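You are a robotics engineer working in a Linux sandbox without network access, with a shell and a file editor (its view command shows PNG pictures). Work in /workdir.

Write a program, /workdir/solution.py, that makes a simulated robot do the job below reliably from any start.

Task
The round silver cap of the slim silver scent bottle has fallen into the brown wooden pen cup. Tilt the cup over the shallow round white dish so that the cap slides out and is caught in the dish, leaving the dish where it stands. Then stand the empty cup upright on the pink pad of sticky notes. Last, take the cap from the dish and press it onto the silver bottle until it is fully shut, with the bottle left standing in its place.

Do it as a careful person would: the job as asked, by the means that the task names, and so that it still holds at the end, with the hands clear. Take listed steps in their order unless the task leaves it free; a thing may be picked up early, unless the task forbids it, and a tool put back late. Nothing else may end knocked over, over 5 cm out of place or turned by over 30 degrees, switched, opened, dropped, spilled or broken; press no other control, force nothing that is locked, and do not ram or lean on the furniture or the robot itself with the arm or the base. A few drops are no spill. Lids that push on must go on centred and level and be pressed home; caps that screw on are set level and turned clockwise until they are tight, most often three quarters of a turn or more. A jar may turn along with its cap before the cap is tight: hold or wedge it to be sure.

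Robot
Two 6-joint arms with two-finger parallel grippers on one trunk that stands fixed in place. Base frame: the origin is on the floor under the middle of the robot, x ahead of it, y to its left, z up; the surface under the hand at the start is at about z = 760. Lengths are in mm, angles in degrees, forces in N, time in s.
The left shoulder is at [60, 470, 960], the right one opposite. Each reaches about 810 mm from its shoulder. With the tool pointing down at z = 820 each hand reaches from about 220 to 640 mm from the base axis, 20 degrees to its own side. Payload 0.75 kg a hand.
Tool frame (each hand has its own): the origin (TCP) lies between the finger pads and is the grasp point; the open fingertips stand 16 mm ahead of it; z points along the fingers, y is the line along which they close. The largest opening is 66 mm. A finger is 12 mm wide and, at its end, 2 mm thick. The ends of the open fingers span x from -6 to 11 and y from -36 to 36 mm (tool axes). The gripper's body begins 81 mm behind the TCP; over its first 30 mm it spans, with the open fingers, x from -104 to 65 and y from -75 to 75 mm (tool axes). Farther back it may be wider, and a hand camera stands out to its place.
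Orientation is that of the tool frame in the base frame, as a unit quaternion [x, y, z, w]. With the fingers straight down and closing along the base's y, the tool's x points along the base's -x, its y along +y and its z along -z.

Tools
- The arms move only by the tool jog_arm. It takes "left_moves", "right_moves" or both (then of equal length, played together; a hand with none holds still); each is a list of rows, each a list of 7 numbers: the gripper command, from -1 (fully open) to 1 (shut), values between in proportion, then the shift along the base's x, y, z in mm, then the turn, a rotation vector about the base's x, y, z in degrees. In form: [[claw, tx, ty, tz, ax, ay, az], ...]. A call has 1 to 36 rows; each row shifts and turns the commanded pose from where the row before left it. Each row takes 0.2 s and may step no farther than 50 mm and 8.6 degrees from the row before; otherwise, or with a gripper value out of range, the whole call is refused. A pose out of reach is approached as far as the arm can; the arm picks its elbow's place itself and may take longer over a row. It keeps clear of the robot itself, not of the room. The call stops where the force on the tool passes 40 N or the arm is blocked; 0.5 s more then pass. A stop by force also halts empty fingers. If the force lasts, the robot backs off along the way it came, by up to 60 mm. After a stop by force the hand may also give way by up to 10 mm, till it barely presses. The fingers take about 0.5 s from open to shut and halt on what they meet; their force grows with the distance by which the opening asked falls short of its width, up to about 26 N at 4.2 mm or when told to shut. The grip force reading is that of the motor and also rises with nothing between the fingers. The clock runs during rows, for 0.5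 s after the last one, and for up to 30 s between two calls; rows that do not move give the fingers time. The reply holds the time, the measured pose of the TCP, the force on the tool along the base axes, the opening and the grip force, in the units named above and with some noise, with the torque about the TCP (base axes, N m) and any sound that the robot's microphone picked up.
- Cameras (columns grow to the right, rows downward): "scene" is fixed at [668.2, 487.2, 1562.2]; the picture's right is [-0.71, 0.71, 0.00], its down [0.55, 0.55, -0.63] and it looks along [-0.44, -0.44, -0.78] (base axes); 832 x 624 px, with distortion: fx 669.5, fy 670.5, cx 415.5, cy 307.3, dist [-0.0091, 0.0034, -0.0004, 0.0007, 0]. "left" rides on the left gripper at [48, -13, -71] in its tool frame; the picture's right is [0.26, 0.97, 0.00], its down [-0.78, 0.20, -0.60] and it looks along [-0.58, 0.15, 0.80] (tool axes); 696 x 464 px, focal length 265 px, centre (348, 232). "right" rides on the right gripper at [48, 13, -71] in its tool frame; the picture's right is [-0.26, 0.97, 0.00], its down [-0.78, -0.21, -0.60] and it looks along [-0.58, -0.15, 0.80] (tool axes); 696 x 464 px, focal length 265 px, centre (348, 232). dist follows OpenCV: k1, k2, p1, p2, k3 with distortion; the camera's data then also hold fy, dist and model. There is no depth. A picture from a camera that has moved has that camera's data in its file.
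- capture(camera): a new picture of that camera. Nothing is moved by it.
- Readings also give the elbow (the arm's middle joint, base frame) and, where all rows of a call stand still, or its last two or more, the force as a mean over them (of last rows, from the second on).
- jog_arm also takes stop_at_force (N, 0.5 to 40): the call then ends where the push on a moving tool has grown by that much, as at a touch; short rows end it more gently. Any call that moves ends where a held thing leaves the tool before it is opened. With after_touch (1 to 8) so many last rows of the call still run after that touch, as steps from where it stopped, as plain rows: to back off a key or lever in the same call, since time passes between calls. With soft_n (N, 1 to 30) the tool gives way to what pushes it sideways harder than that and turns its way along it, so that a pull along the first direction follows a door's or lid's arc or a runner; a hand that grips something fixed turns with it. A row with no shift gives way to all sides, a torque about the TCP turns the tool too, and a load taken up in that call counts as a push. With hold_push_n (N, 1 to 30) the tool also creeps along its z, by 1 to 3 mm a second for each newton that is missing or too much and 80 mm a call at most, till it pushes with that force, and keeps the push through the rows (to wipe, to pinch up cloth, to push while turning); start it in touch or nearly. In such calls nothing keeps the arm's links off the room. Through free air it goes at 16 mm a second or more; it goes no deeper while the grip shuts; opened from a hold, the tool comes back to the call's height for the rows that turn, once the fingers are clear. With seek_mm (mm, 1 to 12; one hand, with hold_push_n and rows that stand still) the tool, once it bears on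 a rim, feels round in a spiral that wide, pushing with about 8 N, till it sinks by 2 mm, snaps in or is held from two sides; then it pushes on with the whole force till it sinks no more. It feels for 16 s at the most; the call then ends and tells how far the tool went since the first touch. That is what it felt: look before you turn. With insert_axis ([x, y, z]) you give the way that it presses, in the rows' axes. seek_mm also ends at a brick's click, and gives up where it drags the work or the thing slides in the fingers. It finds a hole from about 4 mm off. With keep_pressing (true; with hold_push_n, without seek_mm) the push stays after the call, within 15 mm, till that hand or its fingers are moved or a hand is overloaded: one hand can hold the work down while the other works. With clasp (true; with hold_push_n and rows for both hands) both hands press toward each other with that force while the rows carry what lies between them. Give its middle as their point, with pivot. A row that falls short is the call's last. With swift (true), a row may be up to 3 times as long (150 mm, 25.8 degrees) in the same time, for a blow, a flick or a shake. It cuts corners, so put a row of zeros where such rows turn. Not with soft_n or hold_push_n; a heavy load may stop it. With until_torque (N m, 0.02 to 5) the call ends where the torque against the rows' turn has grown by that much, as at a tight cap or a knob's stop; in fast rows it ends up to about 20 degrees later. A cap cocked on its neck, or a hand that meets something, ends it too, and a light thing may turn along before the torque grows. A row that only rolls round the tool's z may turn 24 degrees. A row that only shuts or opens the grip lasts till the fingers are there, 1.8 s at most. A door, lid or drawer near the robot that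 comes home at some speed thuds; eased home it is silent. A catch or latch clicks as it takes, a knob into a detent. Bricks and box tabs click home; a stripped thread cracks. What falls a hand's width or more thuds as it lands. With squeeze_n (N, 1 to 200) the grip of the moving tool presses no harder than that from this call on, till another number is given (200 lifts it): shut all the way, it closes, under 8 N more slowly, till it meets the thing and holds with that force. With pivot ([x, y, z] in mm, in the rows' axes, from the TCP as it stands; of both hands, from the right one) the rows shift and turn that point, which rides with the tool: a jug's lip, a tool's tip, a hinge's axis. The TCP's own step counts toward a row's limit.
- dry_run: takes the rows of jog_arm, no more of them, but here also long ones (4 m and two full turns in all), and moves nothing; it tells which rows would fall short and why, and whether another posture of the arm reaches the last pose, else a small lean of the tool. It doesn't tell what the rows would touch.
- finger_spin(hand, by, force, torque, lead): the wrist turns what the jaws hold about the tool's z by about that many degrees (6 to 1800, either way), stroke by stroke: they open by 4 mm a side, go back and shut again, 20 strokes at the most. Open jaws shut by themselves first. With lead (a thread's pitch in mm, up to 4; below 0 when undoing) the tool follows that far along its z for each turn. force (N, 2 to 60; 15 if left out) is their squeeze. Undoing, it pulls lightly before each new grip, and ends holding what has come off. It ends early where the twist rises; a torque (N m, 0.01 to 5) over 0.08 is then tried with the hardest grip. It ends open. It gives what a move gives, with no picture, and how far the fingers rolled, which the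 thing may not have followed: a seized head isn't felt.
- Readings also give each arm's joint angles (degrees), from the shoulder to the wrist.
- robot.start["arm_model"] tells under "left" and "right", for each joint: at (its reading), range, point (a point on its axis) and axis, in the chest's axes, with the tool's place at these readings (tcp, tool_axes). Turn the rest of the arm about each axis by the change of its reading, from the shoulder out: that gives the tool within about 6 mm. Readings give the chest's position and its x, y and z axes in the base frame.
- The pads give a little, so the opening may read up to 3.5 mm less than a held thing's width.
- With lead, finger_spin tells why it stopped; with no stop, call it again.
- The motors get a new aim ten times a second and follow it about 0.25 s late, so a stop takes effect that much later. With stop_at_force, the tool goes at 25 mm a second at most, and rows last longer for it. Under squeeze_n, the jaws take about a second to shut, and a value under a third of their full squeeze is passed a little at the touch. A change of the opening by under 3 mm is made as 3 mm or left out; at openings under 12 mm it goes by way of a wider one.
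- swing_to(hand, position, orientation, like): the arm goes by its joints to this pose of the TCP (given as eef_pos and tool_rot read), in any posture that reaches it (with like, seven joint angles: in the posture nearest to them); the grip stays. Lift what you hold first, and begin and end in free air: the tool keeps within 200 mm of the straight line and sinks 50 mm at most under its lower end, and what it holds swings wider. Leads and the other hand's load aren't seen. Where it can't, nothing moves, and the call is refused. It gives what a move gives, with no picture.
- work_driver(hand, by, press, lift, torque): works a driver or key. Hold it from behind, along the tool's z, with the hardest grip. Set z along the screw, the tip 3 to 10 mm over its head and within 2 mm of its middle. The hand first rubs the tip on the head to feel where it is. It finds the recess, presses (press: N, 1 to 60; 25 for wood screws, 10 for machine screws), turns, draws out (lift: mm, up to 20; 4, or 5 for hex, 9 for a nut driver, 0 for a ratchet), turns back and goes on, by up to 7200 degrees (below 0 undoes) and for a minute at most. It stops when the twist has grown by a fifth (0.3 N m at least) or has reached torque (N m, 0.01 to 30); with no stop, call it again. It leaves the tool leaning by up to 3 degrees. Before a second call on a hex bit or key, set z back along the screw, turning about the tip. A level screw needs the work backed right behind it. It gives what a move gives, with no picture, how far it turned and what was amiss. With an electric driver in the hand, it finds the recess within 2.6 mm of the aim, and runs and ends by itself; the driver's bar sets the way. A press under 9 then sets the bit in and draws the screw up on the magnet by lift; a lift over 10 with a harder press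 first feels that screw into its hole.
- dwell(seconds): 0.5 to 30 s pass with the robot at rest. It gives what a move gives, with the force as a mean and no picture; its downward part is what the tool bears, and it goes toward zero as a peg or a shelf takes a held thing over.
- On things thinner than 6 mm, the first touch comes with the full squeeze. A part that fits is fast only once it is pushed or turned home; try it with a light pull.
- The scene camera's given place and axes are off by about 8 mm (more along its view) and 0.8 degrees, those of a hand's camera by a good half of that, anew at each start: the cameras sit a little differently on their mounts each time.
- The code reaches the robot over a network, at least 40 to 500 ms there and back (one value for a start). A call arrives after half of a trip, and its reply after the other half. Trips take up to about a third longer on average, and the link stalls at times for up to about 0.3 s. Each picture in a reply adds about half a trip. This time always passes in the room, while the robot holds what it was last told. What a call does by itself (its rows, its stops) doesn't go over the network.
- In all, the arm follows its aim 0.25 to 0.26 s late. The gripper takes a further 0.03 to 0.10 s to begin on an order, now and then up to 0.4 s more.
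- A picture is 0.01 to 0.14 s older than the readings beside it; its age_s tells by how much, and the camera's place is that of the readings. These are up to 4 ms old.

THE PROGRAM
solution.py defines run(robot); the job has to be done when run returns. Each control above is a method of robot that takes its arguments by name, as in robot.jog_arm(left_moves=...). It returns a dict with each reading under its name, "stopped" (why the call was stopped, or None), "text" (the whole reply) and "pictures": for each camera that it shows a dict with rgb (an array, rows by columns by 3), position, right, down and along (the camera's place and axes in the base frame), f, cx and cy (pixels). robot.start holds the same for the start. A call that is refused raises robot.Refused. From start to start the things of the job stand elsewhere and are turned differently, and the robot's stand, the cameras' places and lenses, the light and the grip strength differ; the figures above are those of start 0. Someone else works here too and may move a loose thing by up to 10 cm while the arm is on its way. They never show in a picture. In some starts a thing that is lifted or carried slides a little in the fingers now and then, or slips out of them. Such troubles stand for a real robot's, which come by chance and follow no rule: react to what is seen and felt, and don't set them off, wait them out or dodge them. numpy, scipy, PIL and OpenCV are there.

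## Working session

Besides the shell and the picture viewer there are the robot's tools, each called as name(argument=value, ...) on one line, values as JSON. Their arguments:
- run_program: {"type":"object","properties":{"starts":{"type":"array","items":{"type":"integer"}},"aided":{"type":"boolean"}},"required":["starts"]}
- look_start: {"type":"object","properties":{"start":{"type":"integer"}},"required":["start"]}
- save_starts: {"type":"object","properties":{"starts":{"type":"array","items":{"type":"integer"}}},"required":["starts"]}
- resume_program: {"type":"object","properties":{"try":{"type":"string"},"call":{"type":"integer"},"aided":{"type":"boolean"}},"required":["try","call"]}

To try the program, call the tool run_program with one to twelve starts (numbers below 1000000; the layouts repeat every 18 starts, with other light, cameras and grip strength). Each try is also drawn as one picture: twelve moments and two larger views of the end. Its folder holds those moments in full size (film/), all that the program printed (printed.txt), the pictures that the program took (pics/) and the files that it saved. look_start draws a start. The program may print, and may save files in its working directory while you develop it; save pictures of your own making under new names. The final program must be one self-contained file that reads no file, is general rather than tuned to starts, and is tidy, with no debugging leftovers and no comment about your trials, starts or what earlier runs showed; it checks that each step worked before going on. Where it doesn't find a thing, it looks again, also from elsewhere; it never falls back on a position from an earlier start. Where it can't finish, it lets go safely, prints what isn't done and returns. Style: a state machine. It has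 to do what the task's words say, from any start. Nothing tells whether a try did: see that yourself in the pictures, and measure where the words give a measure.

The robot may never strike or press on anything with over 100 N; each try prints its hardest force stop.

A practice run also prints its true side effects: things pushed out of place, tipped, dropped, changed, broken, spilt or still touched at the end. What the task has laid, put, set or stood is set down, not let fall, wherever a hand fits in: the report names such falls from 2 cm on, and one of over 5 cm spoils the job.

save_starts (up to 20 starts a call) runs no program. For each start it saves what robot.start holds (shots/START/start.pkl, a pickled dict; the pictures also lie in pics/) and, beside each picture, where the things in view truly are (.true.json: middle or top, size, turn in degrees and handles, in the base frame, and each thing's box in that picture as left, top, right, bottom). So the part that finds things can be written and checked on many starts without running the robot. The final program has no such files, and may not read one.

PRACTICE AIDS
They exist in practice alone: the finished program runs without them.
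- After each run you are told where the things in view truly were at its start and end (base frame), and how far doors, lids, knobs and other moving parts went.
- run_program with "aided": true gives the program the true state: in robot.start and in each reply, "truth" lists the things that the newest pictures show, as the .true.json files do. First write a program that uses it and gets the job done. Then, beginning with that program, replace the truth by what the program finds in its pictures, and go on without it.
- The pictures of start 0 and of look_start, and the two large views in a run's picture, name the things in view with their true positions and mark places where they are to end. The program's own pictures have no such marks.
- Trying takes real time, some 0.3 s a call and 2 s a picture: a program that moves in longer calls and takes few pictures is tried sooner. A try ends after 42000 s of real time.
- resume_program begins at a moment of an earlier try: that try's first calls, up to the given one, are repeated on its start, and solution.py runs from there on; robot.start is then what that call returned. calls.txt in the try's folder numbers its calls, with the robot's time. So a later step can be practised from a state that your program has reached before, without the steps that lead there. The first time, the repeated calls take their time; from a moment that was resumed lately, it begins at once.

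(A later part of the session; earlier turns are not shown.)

```bash
cd /workdir; ls; wc -l src/*; cp -r src old/src10; cd dev; python3 sm.py 47 | head -80
```

```text
dev
old
pics
runs
shots
solution.py
src
start0
tmp
   106 src/a_base.py
   156 src/b_shapes.py
   215 src/c_vision.py
   304 src/d_arm.py
   104 src/e_room.py
   355 src/f_plans.py
   258 src/g_find.py
    96 src/h_table.py
    66 src/i_gauge.py
   637 src/j_job.py
  2297 total
047_start203: find-bottle0.40 [l e73. s115 p80] [r e74. s8 p35] find-bottle0.42 MOVED['bottle'] [r e74. s8 p35] TAKE_CUP@16 (cup1.07 load1.20) [r e121. s4 p-10] (load1.29) POUR@33 <thud@44> (load1.27) g0.86 [r e80. s1 p35] (load1.16) [l e92. s12 p31] TAKE_CUP@73 (cup1.02 load1.22) [l e122. s11 p30] (load1.22) STAND_CUP@90 (load1.10 pad0.88 stood1.20) FIND_CAP@101 [r e97. s42 p85] (dish0.76 cap0.85) [r e90. s1 p61] TAKE_CAP@108 (cap0.95 load1.00) LAY_CAP@126 [r e115. s4 p44] <pped@138> (load0.68 dish0.59) FIND_CAP@142 [r e92. s42 p85] (dish0.84 cap0.59) [r e112. s25 p58] (dish0.86 cap0.52) [r e86. s43 p85] (dish0.69 cap0.56) [r e82. s2 p86] TAKE_CAP@156 (cap0.65 load0.86) [r e124. s47 p-0] (load0.74 bottle0.40) [r e122. s49 p0] (load0.75 bottle0.34) !!Setback in reach_bottle: the bottle is not where it was. RECOVER@181 find-bottle0.44 MOVED['bottle'] find-bottle0.44 [l e54. s113 p80] [r e124. s48 p0] (load0.69 bottle0.33) [r e132. s46 p0] (load0.74 bottle0.34) !!Setback in reach_bottle: the bottle is not where it was. RECOVER@199 find-bottle0.44 MOVED['bottle'] find-bottle0.44 [l e54. s113 p80] [r e124. s49 p1] (load0.66 bottle0.40) !!Setback in reach_bottle: the bottle is not where it was. RECOVER@213 find-bottle0.45 MOVED['bottle'] find-bottle0.45 [l e54. s113 p80] [r e124. s48 p0] (load0.71 bottle0.33) [r e132. s46 p1] (load0.74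 bottle0.36) !!Setback in reach_bottle: the bottle is not where it was. RECOVER@231 find-bottle0.44 MOVED['bottle'] find-bottle0.44 [l e54. s113 p80] [r e124. s49 p0] (load0.67 bottle0.36) !!Setback in reach_bottle: the bottle is not where it was. RECOVER@245 find-bottle0.45 MOVED['bottle'] find-bottle0.45 [l e54. s113 p80] [r e124. s49 p-0] (load0.73 bottle0.35) [r e132. s47 p1] (load0.74 bottle0.35) !!Setback in reach_bottle: the bottle is not where it was. RECOVER@263 find-bottle0.45 MOVED['bottle'] find-bottle0.45 [l e54. s113 p80] [r e124. s49 p1] (load0.66 bottle0.35) !!Setback in reach_bottle: the bottle is not where it was. RECOVER@277 find-bottle0.44 MOVED['bottle'] find-bottle0.44 [l e54. s113 p80] !!Giving up: reach_bottle has been tried too often. [r e84. s6 p90] (load0.79 dish0.83) !!Not done: pressing the cap home on the bottle

047_start209: [r e78. s8 p35] TAKE_CUP@10 (cup1.10 load1.06) [r e90. s4 p-9] (load1.07) POUR@24 (load1.15) g0.87 [r e63. s11 p34] SLID4/2@46 (load1.19) STAND_CUP@47 (load1.11 pad1.04 stood1.18) FIND_CAP@60 [r e119. s20 p45] (dish0.88 cap0.60) [r e99. s2 p63] TAKE_CAP@68 (cap0.73 load0.72) LAY_CAP@79 [r e77. s9 p77] <pped@87> (load0.73 dish0.72) FIND_CAP@90 [r e81. s41 p85] (dish0.75 cap0.69) [r e84. s25 p85] (dish0.88 cap0.54) [r e117. s20 p45] (dish1.08 cap0.64) [r e76. s2 p66] TAKE_CAP@102 (cap0.76 load0.67) [r e135. s61 p25] (load0.68 bottle0.85) POST_WATCHER@117 [l e59. s16 p40] (post0.64) SLID3/7@125 (load0.63 bottle0.79 cross0.30) HOOK_CAP@126 (load0.69 bottle0.80 cross0.42) hk-6.2 [ 2. 4. 112.] t19 b2 (load0.67 bottle0.71 cross0.37) [r e95. s49 p86] PRESS_CAP@165 <snap@182> (capped0.81)

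047_start210: [l e122. s8 p35] TAKE_CUP@10 (cup1.08 load1.10) [l e84. s4 p-10] (load1.14) POUR@31 (load1.17) g0.85 [l e138. s11 p33] (load1.17) STAND_CUP@52 SLID6/3@55 (load1.05 pad1.21 stood1.29) FIND_CAP@61 [l e79. s31 p72] (dish0.86 cap0.86) [l e81. s3 p61] TAKE_CAP@67 (cap0.83 load0.89) LAY_CAP@81 [l e79. s5 p60] <pped@89> (load0.75 dish0.95) FIND_CAP@92 [l e77. s31 p72] (dish0.86 cap0.84) [r e64. s-0 p69] TAKE_CAP@97 (cap0.58 load0.71) [r e128. s50 p-1] (load0.73 bottle0.55) POST_WATCHER@117 [l e65. s20 p40] (post0.65) (load0.69 bottle0.91 cross0.50) HOOK_CAP@123 (load0.60 bottle0.65 cross0.59) hk-5.4 [ 3. 2. 112.] t18 b1 (load0.78 bottle0.71 cross0.64) [r e80. s47 p78] PRESS_CAP@163 <snap@188> (capped0.80)

047_start211: [l e123. s8 p35] TAKE_CUP@10 (cup1.10 load1.19) [l e123. s4 p-11] (load1.22) POUR@29 (load1.21) g0.97 [l e140. s11 p36] SLID5/4@49 (load1.24) STAND_CUP@50 <pped@59> (load1.15 pad1.06 stood1.22) FIND_CAP@64 [l e97. s42 p85] (dish0.96 cap0.75) [l e77. s2 p62] TAKE_CAP@70 (cap0.48 load0.68) [l e90. s47 p9] (load0.64 bottle0.62) POST_WATCHER@86 [r e96. s16 p40] (post0.47) (load0.72 bottle0.76 cross0.44) HOOK_CAP@92 SLID5/6@101 (load0.61 bottle0.83 cross0.39) hk-5.8 [ 5. -2. 113.] t19 b1 (load0.77 bottle0.44 cross0.58) [r e80. s46 p62] PRESS_CAP@133 <snap@147> (capped0.74)

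047_start212: find-pad0.62 [l e126. s8 p35] TAKE_CUP@10 (cup1.11 load1.20) [l e106. s4 p-10] (load1.22) POUR@29 <thud@39> SLID10/7@43 (load1.18) g0.90 [l e140. s3 p28] SLID6/1@49 (load1.22) [l e140. s-1 p29] (load1.20) STAND_CUP@52 <pped@63> (load1.13 pad1.03 stood1.19) FIND_CAP@66 [l e75. s42 p85] (dish0.84 cap0.54) [l e98. s25 p58] (dish0.69 cap0.80) [l e62. s-0 p78] TAKE_CAP@78 (cap0.73 load0.74) [l e75. s48 p-0] (load0.62 bottle0.55) POST_WATCHER@95 [r e133. s21 p40] (post0.61) (load0.64 bottle0.92 cross0.68) HOOK_CAP@103 (load0.58 bottle0.74 cross0.58) hk-6.4 [ -2. -4. 112.] t17 b2 (load0.70 bottle0.43 cross0.33) [r e82. s47 p78] PRESS_CAP@147 <snap@164> (capped0.83)

047_start213: [l e121. s8 p35] TAKE_CUP@10 (cup1.06 load1.23) [l e83. s2 p-11] SLID7/4@25 (load1.22) [l e89. s4 p-15] (load1.22) POUR@28 <thud@39> SLID8/2@44 (load1.24) g0.95 [l e138. s11 p38] (load1.26) STAND_CUP@50 <pped@59> (load1.08 pad0.95 stood1.24) FIND_CAP@62 [l e72. s31 p72] (dish0.65 cap0.78) [l e85. s25 p58] (dish0.77 cap0.42) [l e91. s20 p45] (dish0.85 cap0.70) [l e70. s1 p64] TAKE_CAP@76 (cap0.88 load0.84) LAY_CAP@87 [l e56. s3 p71] <pped@96> <pped@98> (load0.82 dish0.69) FIND_CAP@100 [l e71. s31 p72] (dish0.84 cap0.61) [l e84. s25 p58] (dish0.73 cap0.56) [l e91. s20 p45] (dish0.95 cap0.54) [l e54. s3 p69] TAKE_CAP@112 (cap0.53 load0.66) [l e80. s62 p26] (load0.70 bottle0.80) POST_WATCHER@128 [r e115. s12 p40] (post0.60) (load0.74 bottle0.80 cross0.57) HOOK_CAP@136 (load0.69 bottle0.75 cross0.51) hk-4.4 [ 4. -3. 111.] t19 b1 (load0.79 bottle0.70 cross0.64) [r e75. s49 p86] PRESS_CAP@177 <snap@198> (capped0.82)

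047_start214: [l e133. s8 p35] TAKE_CUP@10 SLID22/41@27 (cup0.98 load1.39) [l e114. s1 p76] (load1.35) [l e118. s8 p35] MOVED['cup'] [l e126. s8 p35] TAKE_CUP@49 (cup1.02 load1.10) [l e113. s4 p-9] SLID6/2@64 (load1.14) [l e113. s4 p-11] (load1.16) POUR@67 <thud@79> (load1.18) g0.90 [l e136. s11 p35] (load1.23) STAND_CUP@89 (load1.12 pad0.96 stood1.17) FIND_CAP@100 [l e84. s42 p85] (dish0.94 cap0.88) [l e106. s25 p58] (dish0.94 cap0.56) [r e78. s31 p72] (dish0.86 cap0.51) [r e52. s1 p75] TAKE_CAP@115 (cap0.53 load0.65) [r e129. s61 p14] (load0.67 bottle0.69) POST_WATCHER@131 [l e82. s23 p40] (post0.57) (load0.63 bottle0.84 cross0.63) HOOK_CAP@138 (load0.59 bottle0.82 cross0.51) hk-6.7 [ 4. 1. 111.] t18 b1 (load0.71 bottle0.52 cross0.57) [r e81. s49 p86] PRESS_CAP@178 <snap@192> (capped0.83)

047_start215: [l e118. s8 p35] TAKE_CUP@10 (cup1.01 load1.13) [l e84. s4 p-10] (load1.07) POUR@26 <thud@39> (load1.04) g0.91 [l e130. s11 p36] (load1.07) STAND_CUP@50 (load1.04 pad0.98 stood1.25) FIND_CAP@63 [l e78. s25 p58] (dish0.94 cap0.66) [l e66. s1 p61] TAKE_CAP@69 (cap0.91 load0.82) LAY_CAP@81 [l e54. s0 p72] <pped@94> <pped@96> (load0.83 dish1.03) FIND_CAP@98 [l e67. s31 p72] (dish0.84 cap0.90) [l e59. s0 p69] TAKE_CAP@102 (cap0.57 load0.75) [l e79. s59 p12] (load0.66 bottle0.76) POST_WATCHER@121 [r e115. s21 p40] (post0.62) (load0.68 bottle0.81 cross0.42) HOOK_CAP@130 (load0.64 bottle0.75 cross0.55) hk-5.2 [ 3. -3. 113.] t17 b1 (load0.74 bottle0.51 cross0.62) [r e76. s49 p86] PRESS_CAP@173 <snap@184> (capped0.79)

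047_start216: find-dish0.39 [l e73. s70 p80] [l e114. s8 p35] TAKE_CUP@10 (cup1.15 load1.21) [l e114. s4 p-10] SLID34/61@25 (load1.10) [l e81. s1 p84] <pped@39> (load1.00) [l e105. s8 p35] TAKE_CUP@48 (cup1.04 load1.19) [l e111. s4 p-10] (load1.20) POUR@65 <thud@75> SLID8/1@79 (load1.17) g0.00 [l e111. s4 p-9] SLID9/0@90 (load1.15) [l e111. s4 p-9] (load1.16) POUR@93 (load1.06) g0.92 [l e139. s6 p34] (load1.16) STAND_CUP@114 (load1.09 pad0.91 stood1.23) FIND_CAP@124 [l e82. s38 p85] (dish0.95 cap0.52) [l e70. s1 p77] TAKE_CAP@130 (cap0.52 load0.72) [l e109. s55 p12] (load0.63 bottle0.82) POST_WATCHER@145 [r e122. s18 p40] (post0.57) (load0.62 bottle0.87 cross0.63) HOOK_CAP@153 (load0.62 bottle0.79 cross0.57) hk-1.6 [ -1. -6. 117.] t16 b0 (load0.58 bottle0.99 cross0.54) HOOK_CAP@182 (load0.63 bottle0.80 cross0.54) hk-2.5 [ 1. -7. 117.] t15 b0 (load0.59 bottle1.06 cross0.57) HOOK_CAP@209 (load0.57 bottle0.79 cross0.47) hk0.7 [ -1. -4. 119.] t15 b0 (load0.66 bottle0.95 cross0.56) HOOK_CAP@236 (load0.58 bottle0.72 cross0.50) hk-2.6 [ 1. -7. 115.] t18 b0 (load0.63 bottle0.70 cross0.47) HOOK_CAP@266 (load0.62 bottle0.74 cross0.50) hk-6.6 [ 1. -5. 111.] t19 b0 (load0.70 bottle0.65 cross0.60) [l e84. s46 p62] PRESS_CAP@307 <snap@335> (capped0.81)

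047_start217: [l e150. s7 p35] TAKE_CUP@10 (cup1.13 load1.17) [l e126. s4 p-11] (load1.13) POUR@28 <thud@38> (load1.09) g0.96 [l e126. s11 p35] SLID10/2@48 (load1.20) [l e126. s11 p37] (load1.22) STAND_CUP@51 (load1.11 pad1.11 stood1.29) FIND_CAP@62 [l e110. s42 p85] (dish0.95 cap0.91) [l e127. s25 p58] (dish0.90 cap0.83) [l e107. s43 p85] (dish0.90 cap1.08) [l e111. s1 p42] TAKE_CAP@78 (cap0.69 load0.73) LAY_CAP@91 [l e89. s3 p60] (load0.67 dish1.02) FIND_CAP@103 [l e109. s42 p85] (dish0.95 cap0.50) [l e127. s25 p58] (dish0.85 cap0.66) [l e110. s2 p69] TAKE_CAP@113 (cap0.45 load0.73) [l e96. s37 p26] (load0.76 bottle0.73) POST_WATCHER@131 [r e129. s9 p40] (post0.60) (load0.71 bottle0.80 cross0.48) HOOK_CAP@139 (load0.71 bottle0.75 cross0.36) hk-5.2 [ 3. -3. 111.] t20 b1 <snap@174> (load0.65 bottle0.74 cross0.37) [r e80. s49 p86] PRESS_CAP@186 (capped0.89)
```

```bash
cd /workdir; cat runs/047_start203/dbg.txt | cut -c1-260 | tail -150
```

```text
146 plan right [  36.   21.  112. -137.  -27.  -21.] spare 25 pitch 58  | 
150 dish <0.86/0.80 [ 402.2 -118.4  766.9] h-46 t5> | dish [406.0, -116.0, 772.0] t0
150 cap 0.75 <0.52/0.92 [ 398.3 -135.4  784.5] h75 t88> 1.08 | cap [406.0, -115.0, 780.0] t90
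150 plan right [ 46.  31.  86.   2.  58. 104.] spare 43 pitch 85  | 
154 dish <0.69/0.85 [ 399.5 -111.2  761.5] h-42 t5> | dish [406.0, -116.0, 772.0] t0
154 cap 0.80 <0.56/1.00 [ 395.2 -127.4  782.8] h77 t87> 1.12 | cap [406.0, -115.0, 780.0] t90
-- reach_cap 154 326.4
154 plan right [ 49.  40.  82.  -4.  55. -27.] spare 2 pitch 86 opening=42 | 
-- take_cap 156 335.8
157 cap <0.75/1.00 [ 393.4 -128.4  781.2] h77 t85> 1.34 | cap [406.0, -115.0, 780.0] t90
157 other <0.75/1.00 [ 393.4 -128.4  781.2] h77 t85> 1.34 | 
160 cap <0.65/1.00 [ 395.7 -131.6  783.1] h76 t86> 1.06 | cap [406.0, -115.0, 780.0] t90
164 cap <0.75/1.00 [ 396.2 -131.8  782.5] h76 t87> 1.20 | cap [406.0, -115.0, 780.0] t90
167 cap <0.77/1.00 [ 396.9 -132.9  781.9] h76 t86> 1.29 | cap [406.0, -115.0, 780.0] t90
171 load <0.86/0.72 [ 397.3 -132.3  815.2] h75 t86> [ 0.1  0.2 -0.2] [-0.   0.4  0.5] 23.10 | cap [405.0, -114.0, 814.0] t90
-- reach_bottle 171 351.7
171 plan right [ 33.  34. 124.  -0. -69.  -0.] spare 47 pitch -0 heading=33 | 
175 load <0.78/0.74 [ 464.4 -254.9  878.6] h35 t16> [ 0.9 -0.6  0.5] [ 0.  -1.  -0.4] 23.10 | cap [460.0, -230.0, 890.0] t20
175 bottle <0.40/0.65 [ 542.7 -196.4  767.9] h15 t2> | [-54. -46. 111.] t20 b0
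177 load <0.74/0.75 [ 446.2 -265.3  906.4] h33 t16> [-1.2  0.4  0.6] [-0.   0.2  0.4] 23.10 | cap [441.0, -241.0, 918.0] t19
177 bottle <0.57/0.81 [ 532.7 -194.   773.4] h-106 t8> [-82.1 -55.8  17.4] | [-73. -57. 139.] t19 b0
-- reach_bottle 177 369.4
177 plan right [ 30.  35. 122.   0. -66.  -1.] spare 49 pitch 0 heading=30 | 
179 load <0.77/0.75 [ 484.8 -269.9  874.1] h33 t18> [ 0.9 -0.3 -0.4] [ 0.   0.  -0.7] 23.10 | cap [482.0, -245.0, 886.0] t21
179 bottle <0.34/0.83 [ 536.  -195.1  768.8] h-21 t5> | [-32. -61. 107.] t21 b0
181 load <0.75/0.73 [ 467.2 -280.3  903.2] h33 t17> [-0.8  0.5 -0.6] [ 0.   0.1 -0.2] 23.10 | cap [465.0, -256.0, 914.0] t20
181 bottle <0.40/0.80 [ 543.9 -190.9  770.1] h-52 t2> | [-49. -72. 135.] t20 b0
Setback in reach_bottle: the bottle is not where it was.
-- recover 181 382.3
-- survey 185 398.1
186 find bottle <0.44/1.00 [ 506.4 -174.9  759.3] h53 t1> <0.34/1.00 [ 555.4 -204.1  760.5] h180 t0> | 
186 moved ['bottle'] | cup [462.0, 142.0, 822.0] t0 dish [405.0, -116.0, 772.0] t0 pad [458.0, 144.0, 765.0] t0 bottle [514.0, -184.0, 819.0] t0 cap [282.0, -477.0, 1068.0] t76
186 find bottle <0.44/1.00 [ 506.4 -174.9  759.3] h53 t1> <0.34/1.00 [ 555.4 -204.1  760.5] h180 t0> | 
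186 plan left [55. 37. 54. -0. 79. -0.] spare 113 pitch 80  | 
188 find bottle <0.85/1.00 [ 519.2 -192.   766. ] h-143 t3> <0.24/1.00 [ 459.9 -112.9  757.4] h69 t1> | 
-- reach_bottle 188 405.7
188 plan right [ 31.  34. 124.  -0. -68.   0.] spare 48 pitch 0 heading=31 | 
193 load <0.78/0.73 [ 474.9 -268.5  879.8] h32 t17> [0.1 0.4 0.3] [ 0.  -0.2 -0.8] 23.10 | cap [472.0, -244.0, 891.0] t19
193 bottle <0.33/0.83 [ 545.3 -188.1  766.4] h-35 t5> | [-42. -60. 112.] t19 b0
195 load <0.69/0.75 [ 457.5 -279.   907.3] h27 t16> [-0.2 -0.5  0.4] [ 0. -0.  2.] 23.10 | cap [454.0, -255.0, 918.0] t19
195 bottle <0.90/0.23 [ 460.9 -164.9  764.7] h56 t8> [ -12.1 -126.8   26.9] | [-60. -71. 139.] t19 b0
-- reach_bottle 195 426.6
195 plan right [ 37.  32. 132.   0. -73.  -1.] spare 46 pitch 0 heading=37 | 
197 load <0.74/0.72 [ 422.8 -246.3  877.6] h38 t18> [ 0.7  0.7 -0.3] [ 0.   0.5 -0.4] 23.10 | cap [417.0, -222.0, 889.0] t21
197 bottle <0.34/0.67 [ 421.2 -153.   758.2] h24 t5> | [-97. -38. 110.] t21 b0
199 load <0.78/0.74 [ 406.2 -257.6  905.9] h34 t17> [-0.7 -0.6  0.4] [ 0.  -0.8  0.8] 23.10 | cap [401.0, -235.0, 917.0] t20
199 bottle <0.45/0.47 [ 426.2 -157.3  762.6] h51 t8> | [-113.  -51.  138.] t20 b0
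Setback in reach_bottle: the bottle is not where it was.
-- recover 199 440.5
-- survey 203 456.0
204 find bottle <0.44/1.00 [ 506.1 -174.7  758.9] h46 t1> <0.35/0.97 [ 596.6 -231.8  760.3] h83 t0> | 
204 moved ['bottle'] | cup [462.0, 142.0, 822.0] t0 dish [405.0, -116.0, 772.0] t0 pad [458.0, 144.0, 765.0] t0 bottle [514.0, -184.0, 819.0] t0 cap [283.0, -477.0, 1067.0] t76
204 find bottle <0.44/1.00 [ 506.1 -174.7  758.9] h46 t1> <0.35/0.97 [ 596.6 -231.8  760.3] h83 t0> | 
204 plan left [55. 37. 54. -0. 79. -0.] spare 113 pitch 80  | 
206 find bottle <0.82/1.00 [ 519.7 -191.4  766.5] h-144 t3> <0.22/1.00 [ 503.  -174.5  762.4] h-109 t1> | 
-- reach_bottle 206 464.0
206 plan right [ 31.  34. 124.   0. -67.  -1.] spare 49 pitch 1 heading=31 | 
211 load <0.77/0.74 [ 475.3 -268.4  882.6] h38 t18> [ 0.2  0.2 -0.6] [ 0.   0.6 -2.4] 23.10 | cap [472.0, -243.0, 894.0] t21
211 bottle <0.40/0.84 [ 545.4 -189.7  771.7] h-99 t5> | [-42. -59. 115.] t21 b0
213 load <0.66/0.73 [ 457.5 -279.   910.7] h37 t17> [ 0.2 -0.3 -0.2] [0.  0.2 0.3] 23.10 | cap [455.0, -255.0, 922.0] t20
213 bottle <0.44/0.77 [ 550.1 -188.7  768. ] h-100 t2> | [-59. -71. 143.] t20 b0
Setback in reach_bottle: the bottle is not where it was.
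-- recover 213 484.7
-- survey 217 501.2
218 find bottle <0.45/1.00 [ 506.3 -174.8  758.9] h55 t1> <0.35/0.96 [ 596.1 -231.8  759.1] h62 t0> | 
218 moved ['bottle'] | cup [462.0, 142.0, 822.0] t0 dish [405.0, -116.0, 772.0] t0 pad [458.0, 144.0, 765.0] t0 bottle [514.0, -184.0, 819.0] t0 cap [283.0, -477.0, 1067.0] t76
218 find bottle <0.45/1.00 [ 506.3 -174.8  758.9] h55 t1> <0.35/0.96 [ 596.1 -231.8  759.1] h62 t0> | 
218 plan left [55. 37. 54. -0. 79. -0.] spare 113 pitch 80  | 
220 find bottle <0.89/1.00 [ 519.1 -191.2  766.6] h-153 t3> <0.25/1.00 [ 607.3 -300.9  765.8] h51 t3> | 
-- reach_bottle 220 509.1
220 plan right [ 31.  34. 124.  -0. -68.   1.] spare 48 pitch 0 heading=31 | 
225 load <0.80/0.74 [ 473.7 -266.8  879. ] h32 t17> [-0.2  0.1  0.6] [-0.  -0.2 -0.5] 23.10 | cap [470.0, -242.0, 890.0] t19
225 bottle <0.33/0.70 [ 512.1 -182.1  752.2] h73 t1> | [-44. -58. 111.] t19 b0
227 load <0.71/0.74 [ 455.9 -277.3  907.5] h24 t16> [-0.1  0.   0.3] [-0.  -0.3  2.3] 23.10 | cap [452.0, -254.0, 919.0] t19
227 bottle <0.88/0.22 [ 458.4 -164.1  765.2] h53 t8> [ -11.9 -125.7   26.6] | [-62. -70. 140.] t19 b0
-- reach_bottle 227 529.7
227 plan right [ 38.  31. 132.   0. -73.  -1.] spare 46 pitch 1 heading=38 | 
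229 load <0.74/0.73 [ 423.8 -247.8  876.7] h39 t19> [-0.   0.1  0. ] [-0.   0.9 -0.9] 23.10 | cap [418.0, -224.0, 888.0] t21
229 bottle <0.36/0.68 [ 429.  -144.3  756.2] h94 t2> | [-96. -40. 109.] t21 b0
231 load <0.75/0.75 [ 405.5 -258.3  905.6] h37 t17> [-0.1  0.   0.4] [ 0.  -0.7  1.3] 23.10 | cap [400.0, -236.0, 917.0] t20
231 bottle <0.43/0.48 [ 425.8 -156.8  761.9] h51 t8> | [-114.  -52.  138.] t20 b0
Setback in reach_bottle: the bottle is not where it was.
-- recover 231 543.6
-- survey 235 559.2
236 find bottle <0.44/1.00 [ 506.4 -174.9  759.3] h54 t1> <0.34/0.96 [ 600.6 -228.   760.1] h-131 t0> | 
236 moved ['bottle'] | cup [462.0, 142.0, 822.0] t0 dish [405.0, -116.0, 772.0] t0 pad [458.0, 144.0, 765.0] t0 bottle [514.0, -184.0, 819.0] t0 cap [283.0, -478.0, 1066.0] t76
236 find bottle <0.44/1.00 [ 506.4 -174.9  759.3] h54 t1> <0.34/0.96 [ 600.6 -228.   760.1] h-131 t0> | 
236 plan left [55. 37. 54. -0. 79. -0.] spare 113 pitch 80  | 
238 find bottle <0.86/1.00 [ 519.9 -192.   765.9] h-143 t3> <0.86/1.00 [ 519.9 -192.   765.9] h-143 t3> | 
-- reach_bottle 238 567.2
238 plan right [ 31.  34. 124.   0. -68.  -1.] spare 49 pitch 0 heading=31 | 
243 load <0.74/0.73 [ 476.9 -266.2  882.9] h33 t18> [-0.5  0.1  0. ] [-0.   0.7 -0.6] 23.10 | cap [472.0, -241.0, 894.0] t20
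243 bottle <0.36/0.83 [ 542.5 -192.5  771.5] h-84 t4> | [-42. -57. 115.] t20 b0
245 load <0.67/0.74 [ 458.8 -278.7  910.5] h33 t17> [ 0.3 -0.4 -0.3] [ 0.  -0.1  0.3] 23.10 | cap [455.0, -255.0, 922.0] t20
245 bottle <0.42/0.76 [ 548.1 -190.2  768.6] h-89 t2> | [-59. -71. 143.] t20 b0
Setback in reach_bottle: the bottle is not where it was.
-- recover 245 587.7
-- survey 249 604.5
250 find bottle <0.45/1.00 [ 506.5 -175.   759.3] h57 t1> <0.35/0.97 [ 595.3 -231.1  758.8] h117 t0> | 
250 moved ['bottle'] | cup [462.0, 142.0, 822.0] t0 dish [405.0, -116.0, 772.0] t0 pad [458.0, 144.0, 765.0] t0 bottle [514.0, -184.0, 819.0] t0 cap [283.0, -477.0, 1067.0] t76
250 find bottle <0.45/1.00 [ 506.5 -175.   759.3] h57 t1> <0.35/0.97 [ 595.3 -231.1  758.8] h117 t0> | 
250 plan left [55. 37. 54. -0. 79. -0.] spare 113 pitch 80  | 
252 find bottle <0.86/1.00 [ 519.4 -190.7  767.1] h-158 t3> <0.22/1.00 [ 460.4 -103.8  754.4] h-86 t3> | 
-- reach_bottle 252 612.5
252 plan right [ 31.  34. 124.   0. -69.  -1.] spare 49 pitch -0 heading=31 | 
257 load <0.74/0.74 [ 474.6 -265.6  881.5] h35 t17> [ 0.4  0.5 -0.7] [ 0.  -0.4 -1.3] 23.10 | cap [471.0, -240.0, 893.0] t19
257 bottle <0.35/0.68 [ 505.2 -184.1  754.4] h12 t1> | [-43. -56. 114.] t19 b0
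259 load <0.73/0.75 [ 457.3 -276.6  908.7] h32 t15> [-0.1 -0.4  0.6] [-0.  -0.5  1.1] 23.10 | cap [453.0, -252.0, 920.0] t19
259 bottle <0.89/0.23 [ 459.4 -164.9  765.3] h55 t8> [ -11.  -124.6   27.7] | [-61. -68. 141.] t19 b0
-- reach_bottle 259 633.0
259 plan right [ 37.  31. 132.   0. -72.  -1.] spare 47 pitch 1 heading=37 | 
261 load <0.74/0.73 [ 423.1 -246.2  877.7] h40 t18> [0.1 0.7 0.1] [-0.   0.7 -0.7] 23.10 | cap [417.0, -222.0, 889.0] t21
261 bottle <0.35/0.68 [ 427.5 -145.   757.3] h88 t2> | [-97. -38. 110.] t21 b0
263 load <0.76/0.74 [ 405.5 -259.1  907.2] h35 t17> [-0.3 -0.7 -0.2] [ 0.  -0.9  1.4] 23.10 | cap [401.0, -237.0, 918.0] t20
263 bottle <0.38/0.51 [ 432.  -157.9  763.1] h60 t8> | [-113.  -53.  139.] t20 b0
Setback in reach_bottle: the bottle is not where it was.
-- recover 263 645.9
-- survey 267 661.8
268 find bottle <0.45/1.00 [ 506.3 -174.7  759.2] h51 t1> <0.35/1.00 [ 554.2 -204.7  760.7] h54 t0> | 
268 moved ['bottle'] | cup [462.0, 142.0, 822.0] t0 dish [405.0, -116.0, 772.0] t0 pad [458.0, 144.0, 765.0] t0 bottle [514.0, -184.0, 819.0] t0 cap [283.0, -476.0, 1067.0] t76
268 find bottle <0.45/1.00 [ 506.3 -174.7  759.2] h51 t1> <0.35/1.00 [ 554.2 -204.7  760.7] h54 t0> | 
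268 plan left [55. 37. 54. -0. 79. -0.] spare 113 pitch 80  | 
270 find bottle <0.86/1.00 [ 519.2 -191.3  766.7] h-156 t3> <0.23/1.00 [ 456.  -112.7  758.4] h-38 t0> | 
-- reach_bottle 270 669.7
270 plan right [ 31.  34. 124.   0. -67.  -2.] spare 49 pitch 1 heading=31 | 
275 load <0.75/0.73 [ 476.5 -266.3  883.2] h34 t18> [0.1 1.1 0.6] [ 0.   0.8 -1.3] 23.10 | cap [472.0, -242.0, 895.0] t20
275 bottle <0.35/0.83 [ 542.9 -191.3  767.5] h-75 t4> | [-42. -58. 116.] t20 b0
277 load <0.66/0.73 [ 458.2 -278.   912.3] h31 t17> [ 0.  -1.1 -0.2] [0.  0.1 1. ] 23.10 | cap [454.0, -254.0, 924.0] t20
277 bottle <0.46/0.75 [ 546.5 -190.2  767.6] h-52 t2> | [-60. -70. 145.] t20 b0
Setback in reach_bottle: the bottle is not where it was.
-- recover 277 690.2
-- survey 281 706.5
282 find bottle <0.44/1.00 [ 506.3 -174.8  759.1] h53 t1> <0.35/0.96 [ 599.8 -228.6  759.2] h72 t0> | 
282 moved ['bottle'] | cup [462.0, 142.0, 822.0] t0 dish [405.0, -116.0, 772.0] t0 pad [458.0, 144.0, 765.0] t0 bottle [514.0, -184.0, 819.0] t0 cap [284.0, -476.0, 1068.0] t75
282 find bottle <0.44/1.00 [ 506.3 -174.8  759.1] h53 t1> <0.35/0.96 [ 599.8 -228.6  759.2] h72 t0> | 
282 plan left [55. 37. 54. -0. 79. -0.] spare 113 pitch 80  | 
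284 find bottle <0.86/1.00 [ 519.3 -191.6  766.3] h-145 t3> <0.25/1.00 [ 602.5 -296.5  769.5] h83 t4> | 
-- reach_bottle 284 714.4
Giving up: reach_bottle has been tried too often.
284 plan right [  47.   39.   84.    0.   57. -134.] spare 6 pitch 90 rest=12 | 
287 load <0.81/0.75 [ 414.3 -116.   811.2] h-179 t88> [ 0.3 -0.6 -0. ] [ 0.  -0.3 -1.5] 23.10 | cap [399.0, -117.0, 810.0] t91
287 dish <0.83/0.61 [ 399.9 -112.8  762.8] h-66 t2> | dish [405.0, -116.0, 772.0] t0
290 load <0.79/0.73 [ 419.1 -113.5  804.9] h180 t90> [-0.8  0.6 -0.4] [ 0.   0.1 -0. ] 23.10 | cap [403.0, -113.0, 803.0] t92
290 dish <0.90/0.60 [ 399.9 -113.2  762.7] h-59 t3> | dish [405.0, -116.0, 772.0] t0
293 load <0.79/0.73 [ 419.5 -112.9  794.1] h180 t90> [ 0.6 -0.3 -0.7] [0.  0.4 0.1] 23.10 | cap [404.0, -113.0, 792.0] t92
293 dish <0.96/0.58 [ 400.5 -113.9  762.7] h-60 t3> | dish [405.0, -116.0, 772.0] t0
294 down [19.9 -1.1 20.3] [0.9, 2.3, 11.2] | cup [462.0, 142.0, 822.0] t0 pad [458.0, 144.0, 765.0] t0 cap [404.0, -115.0, 781.0] t92
Done: tilting the cap out of the cup into the dish
Done: standing the cup on the pad
Not done: pressing the cap home on the bottle
```

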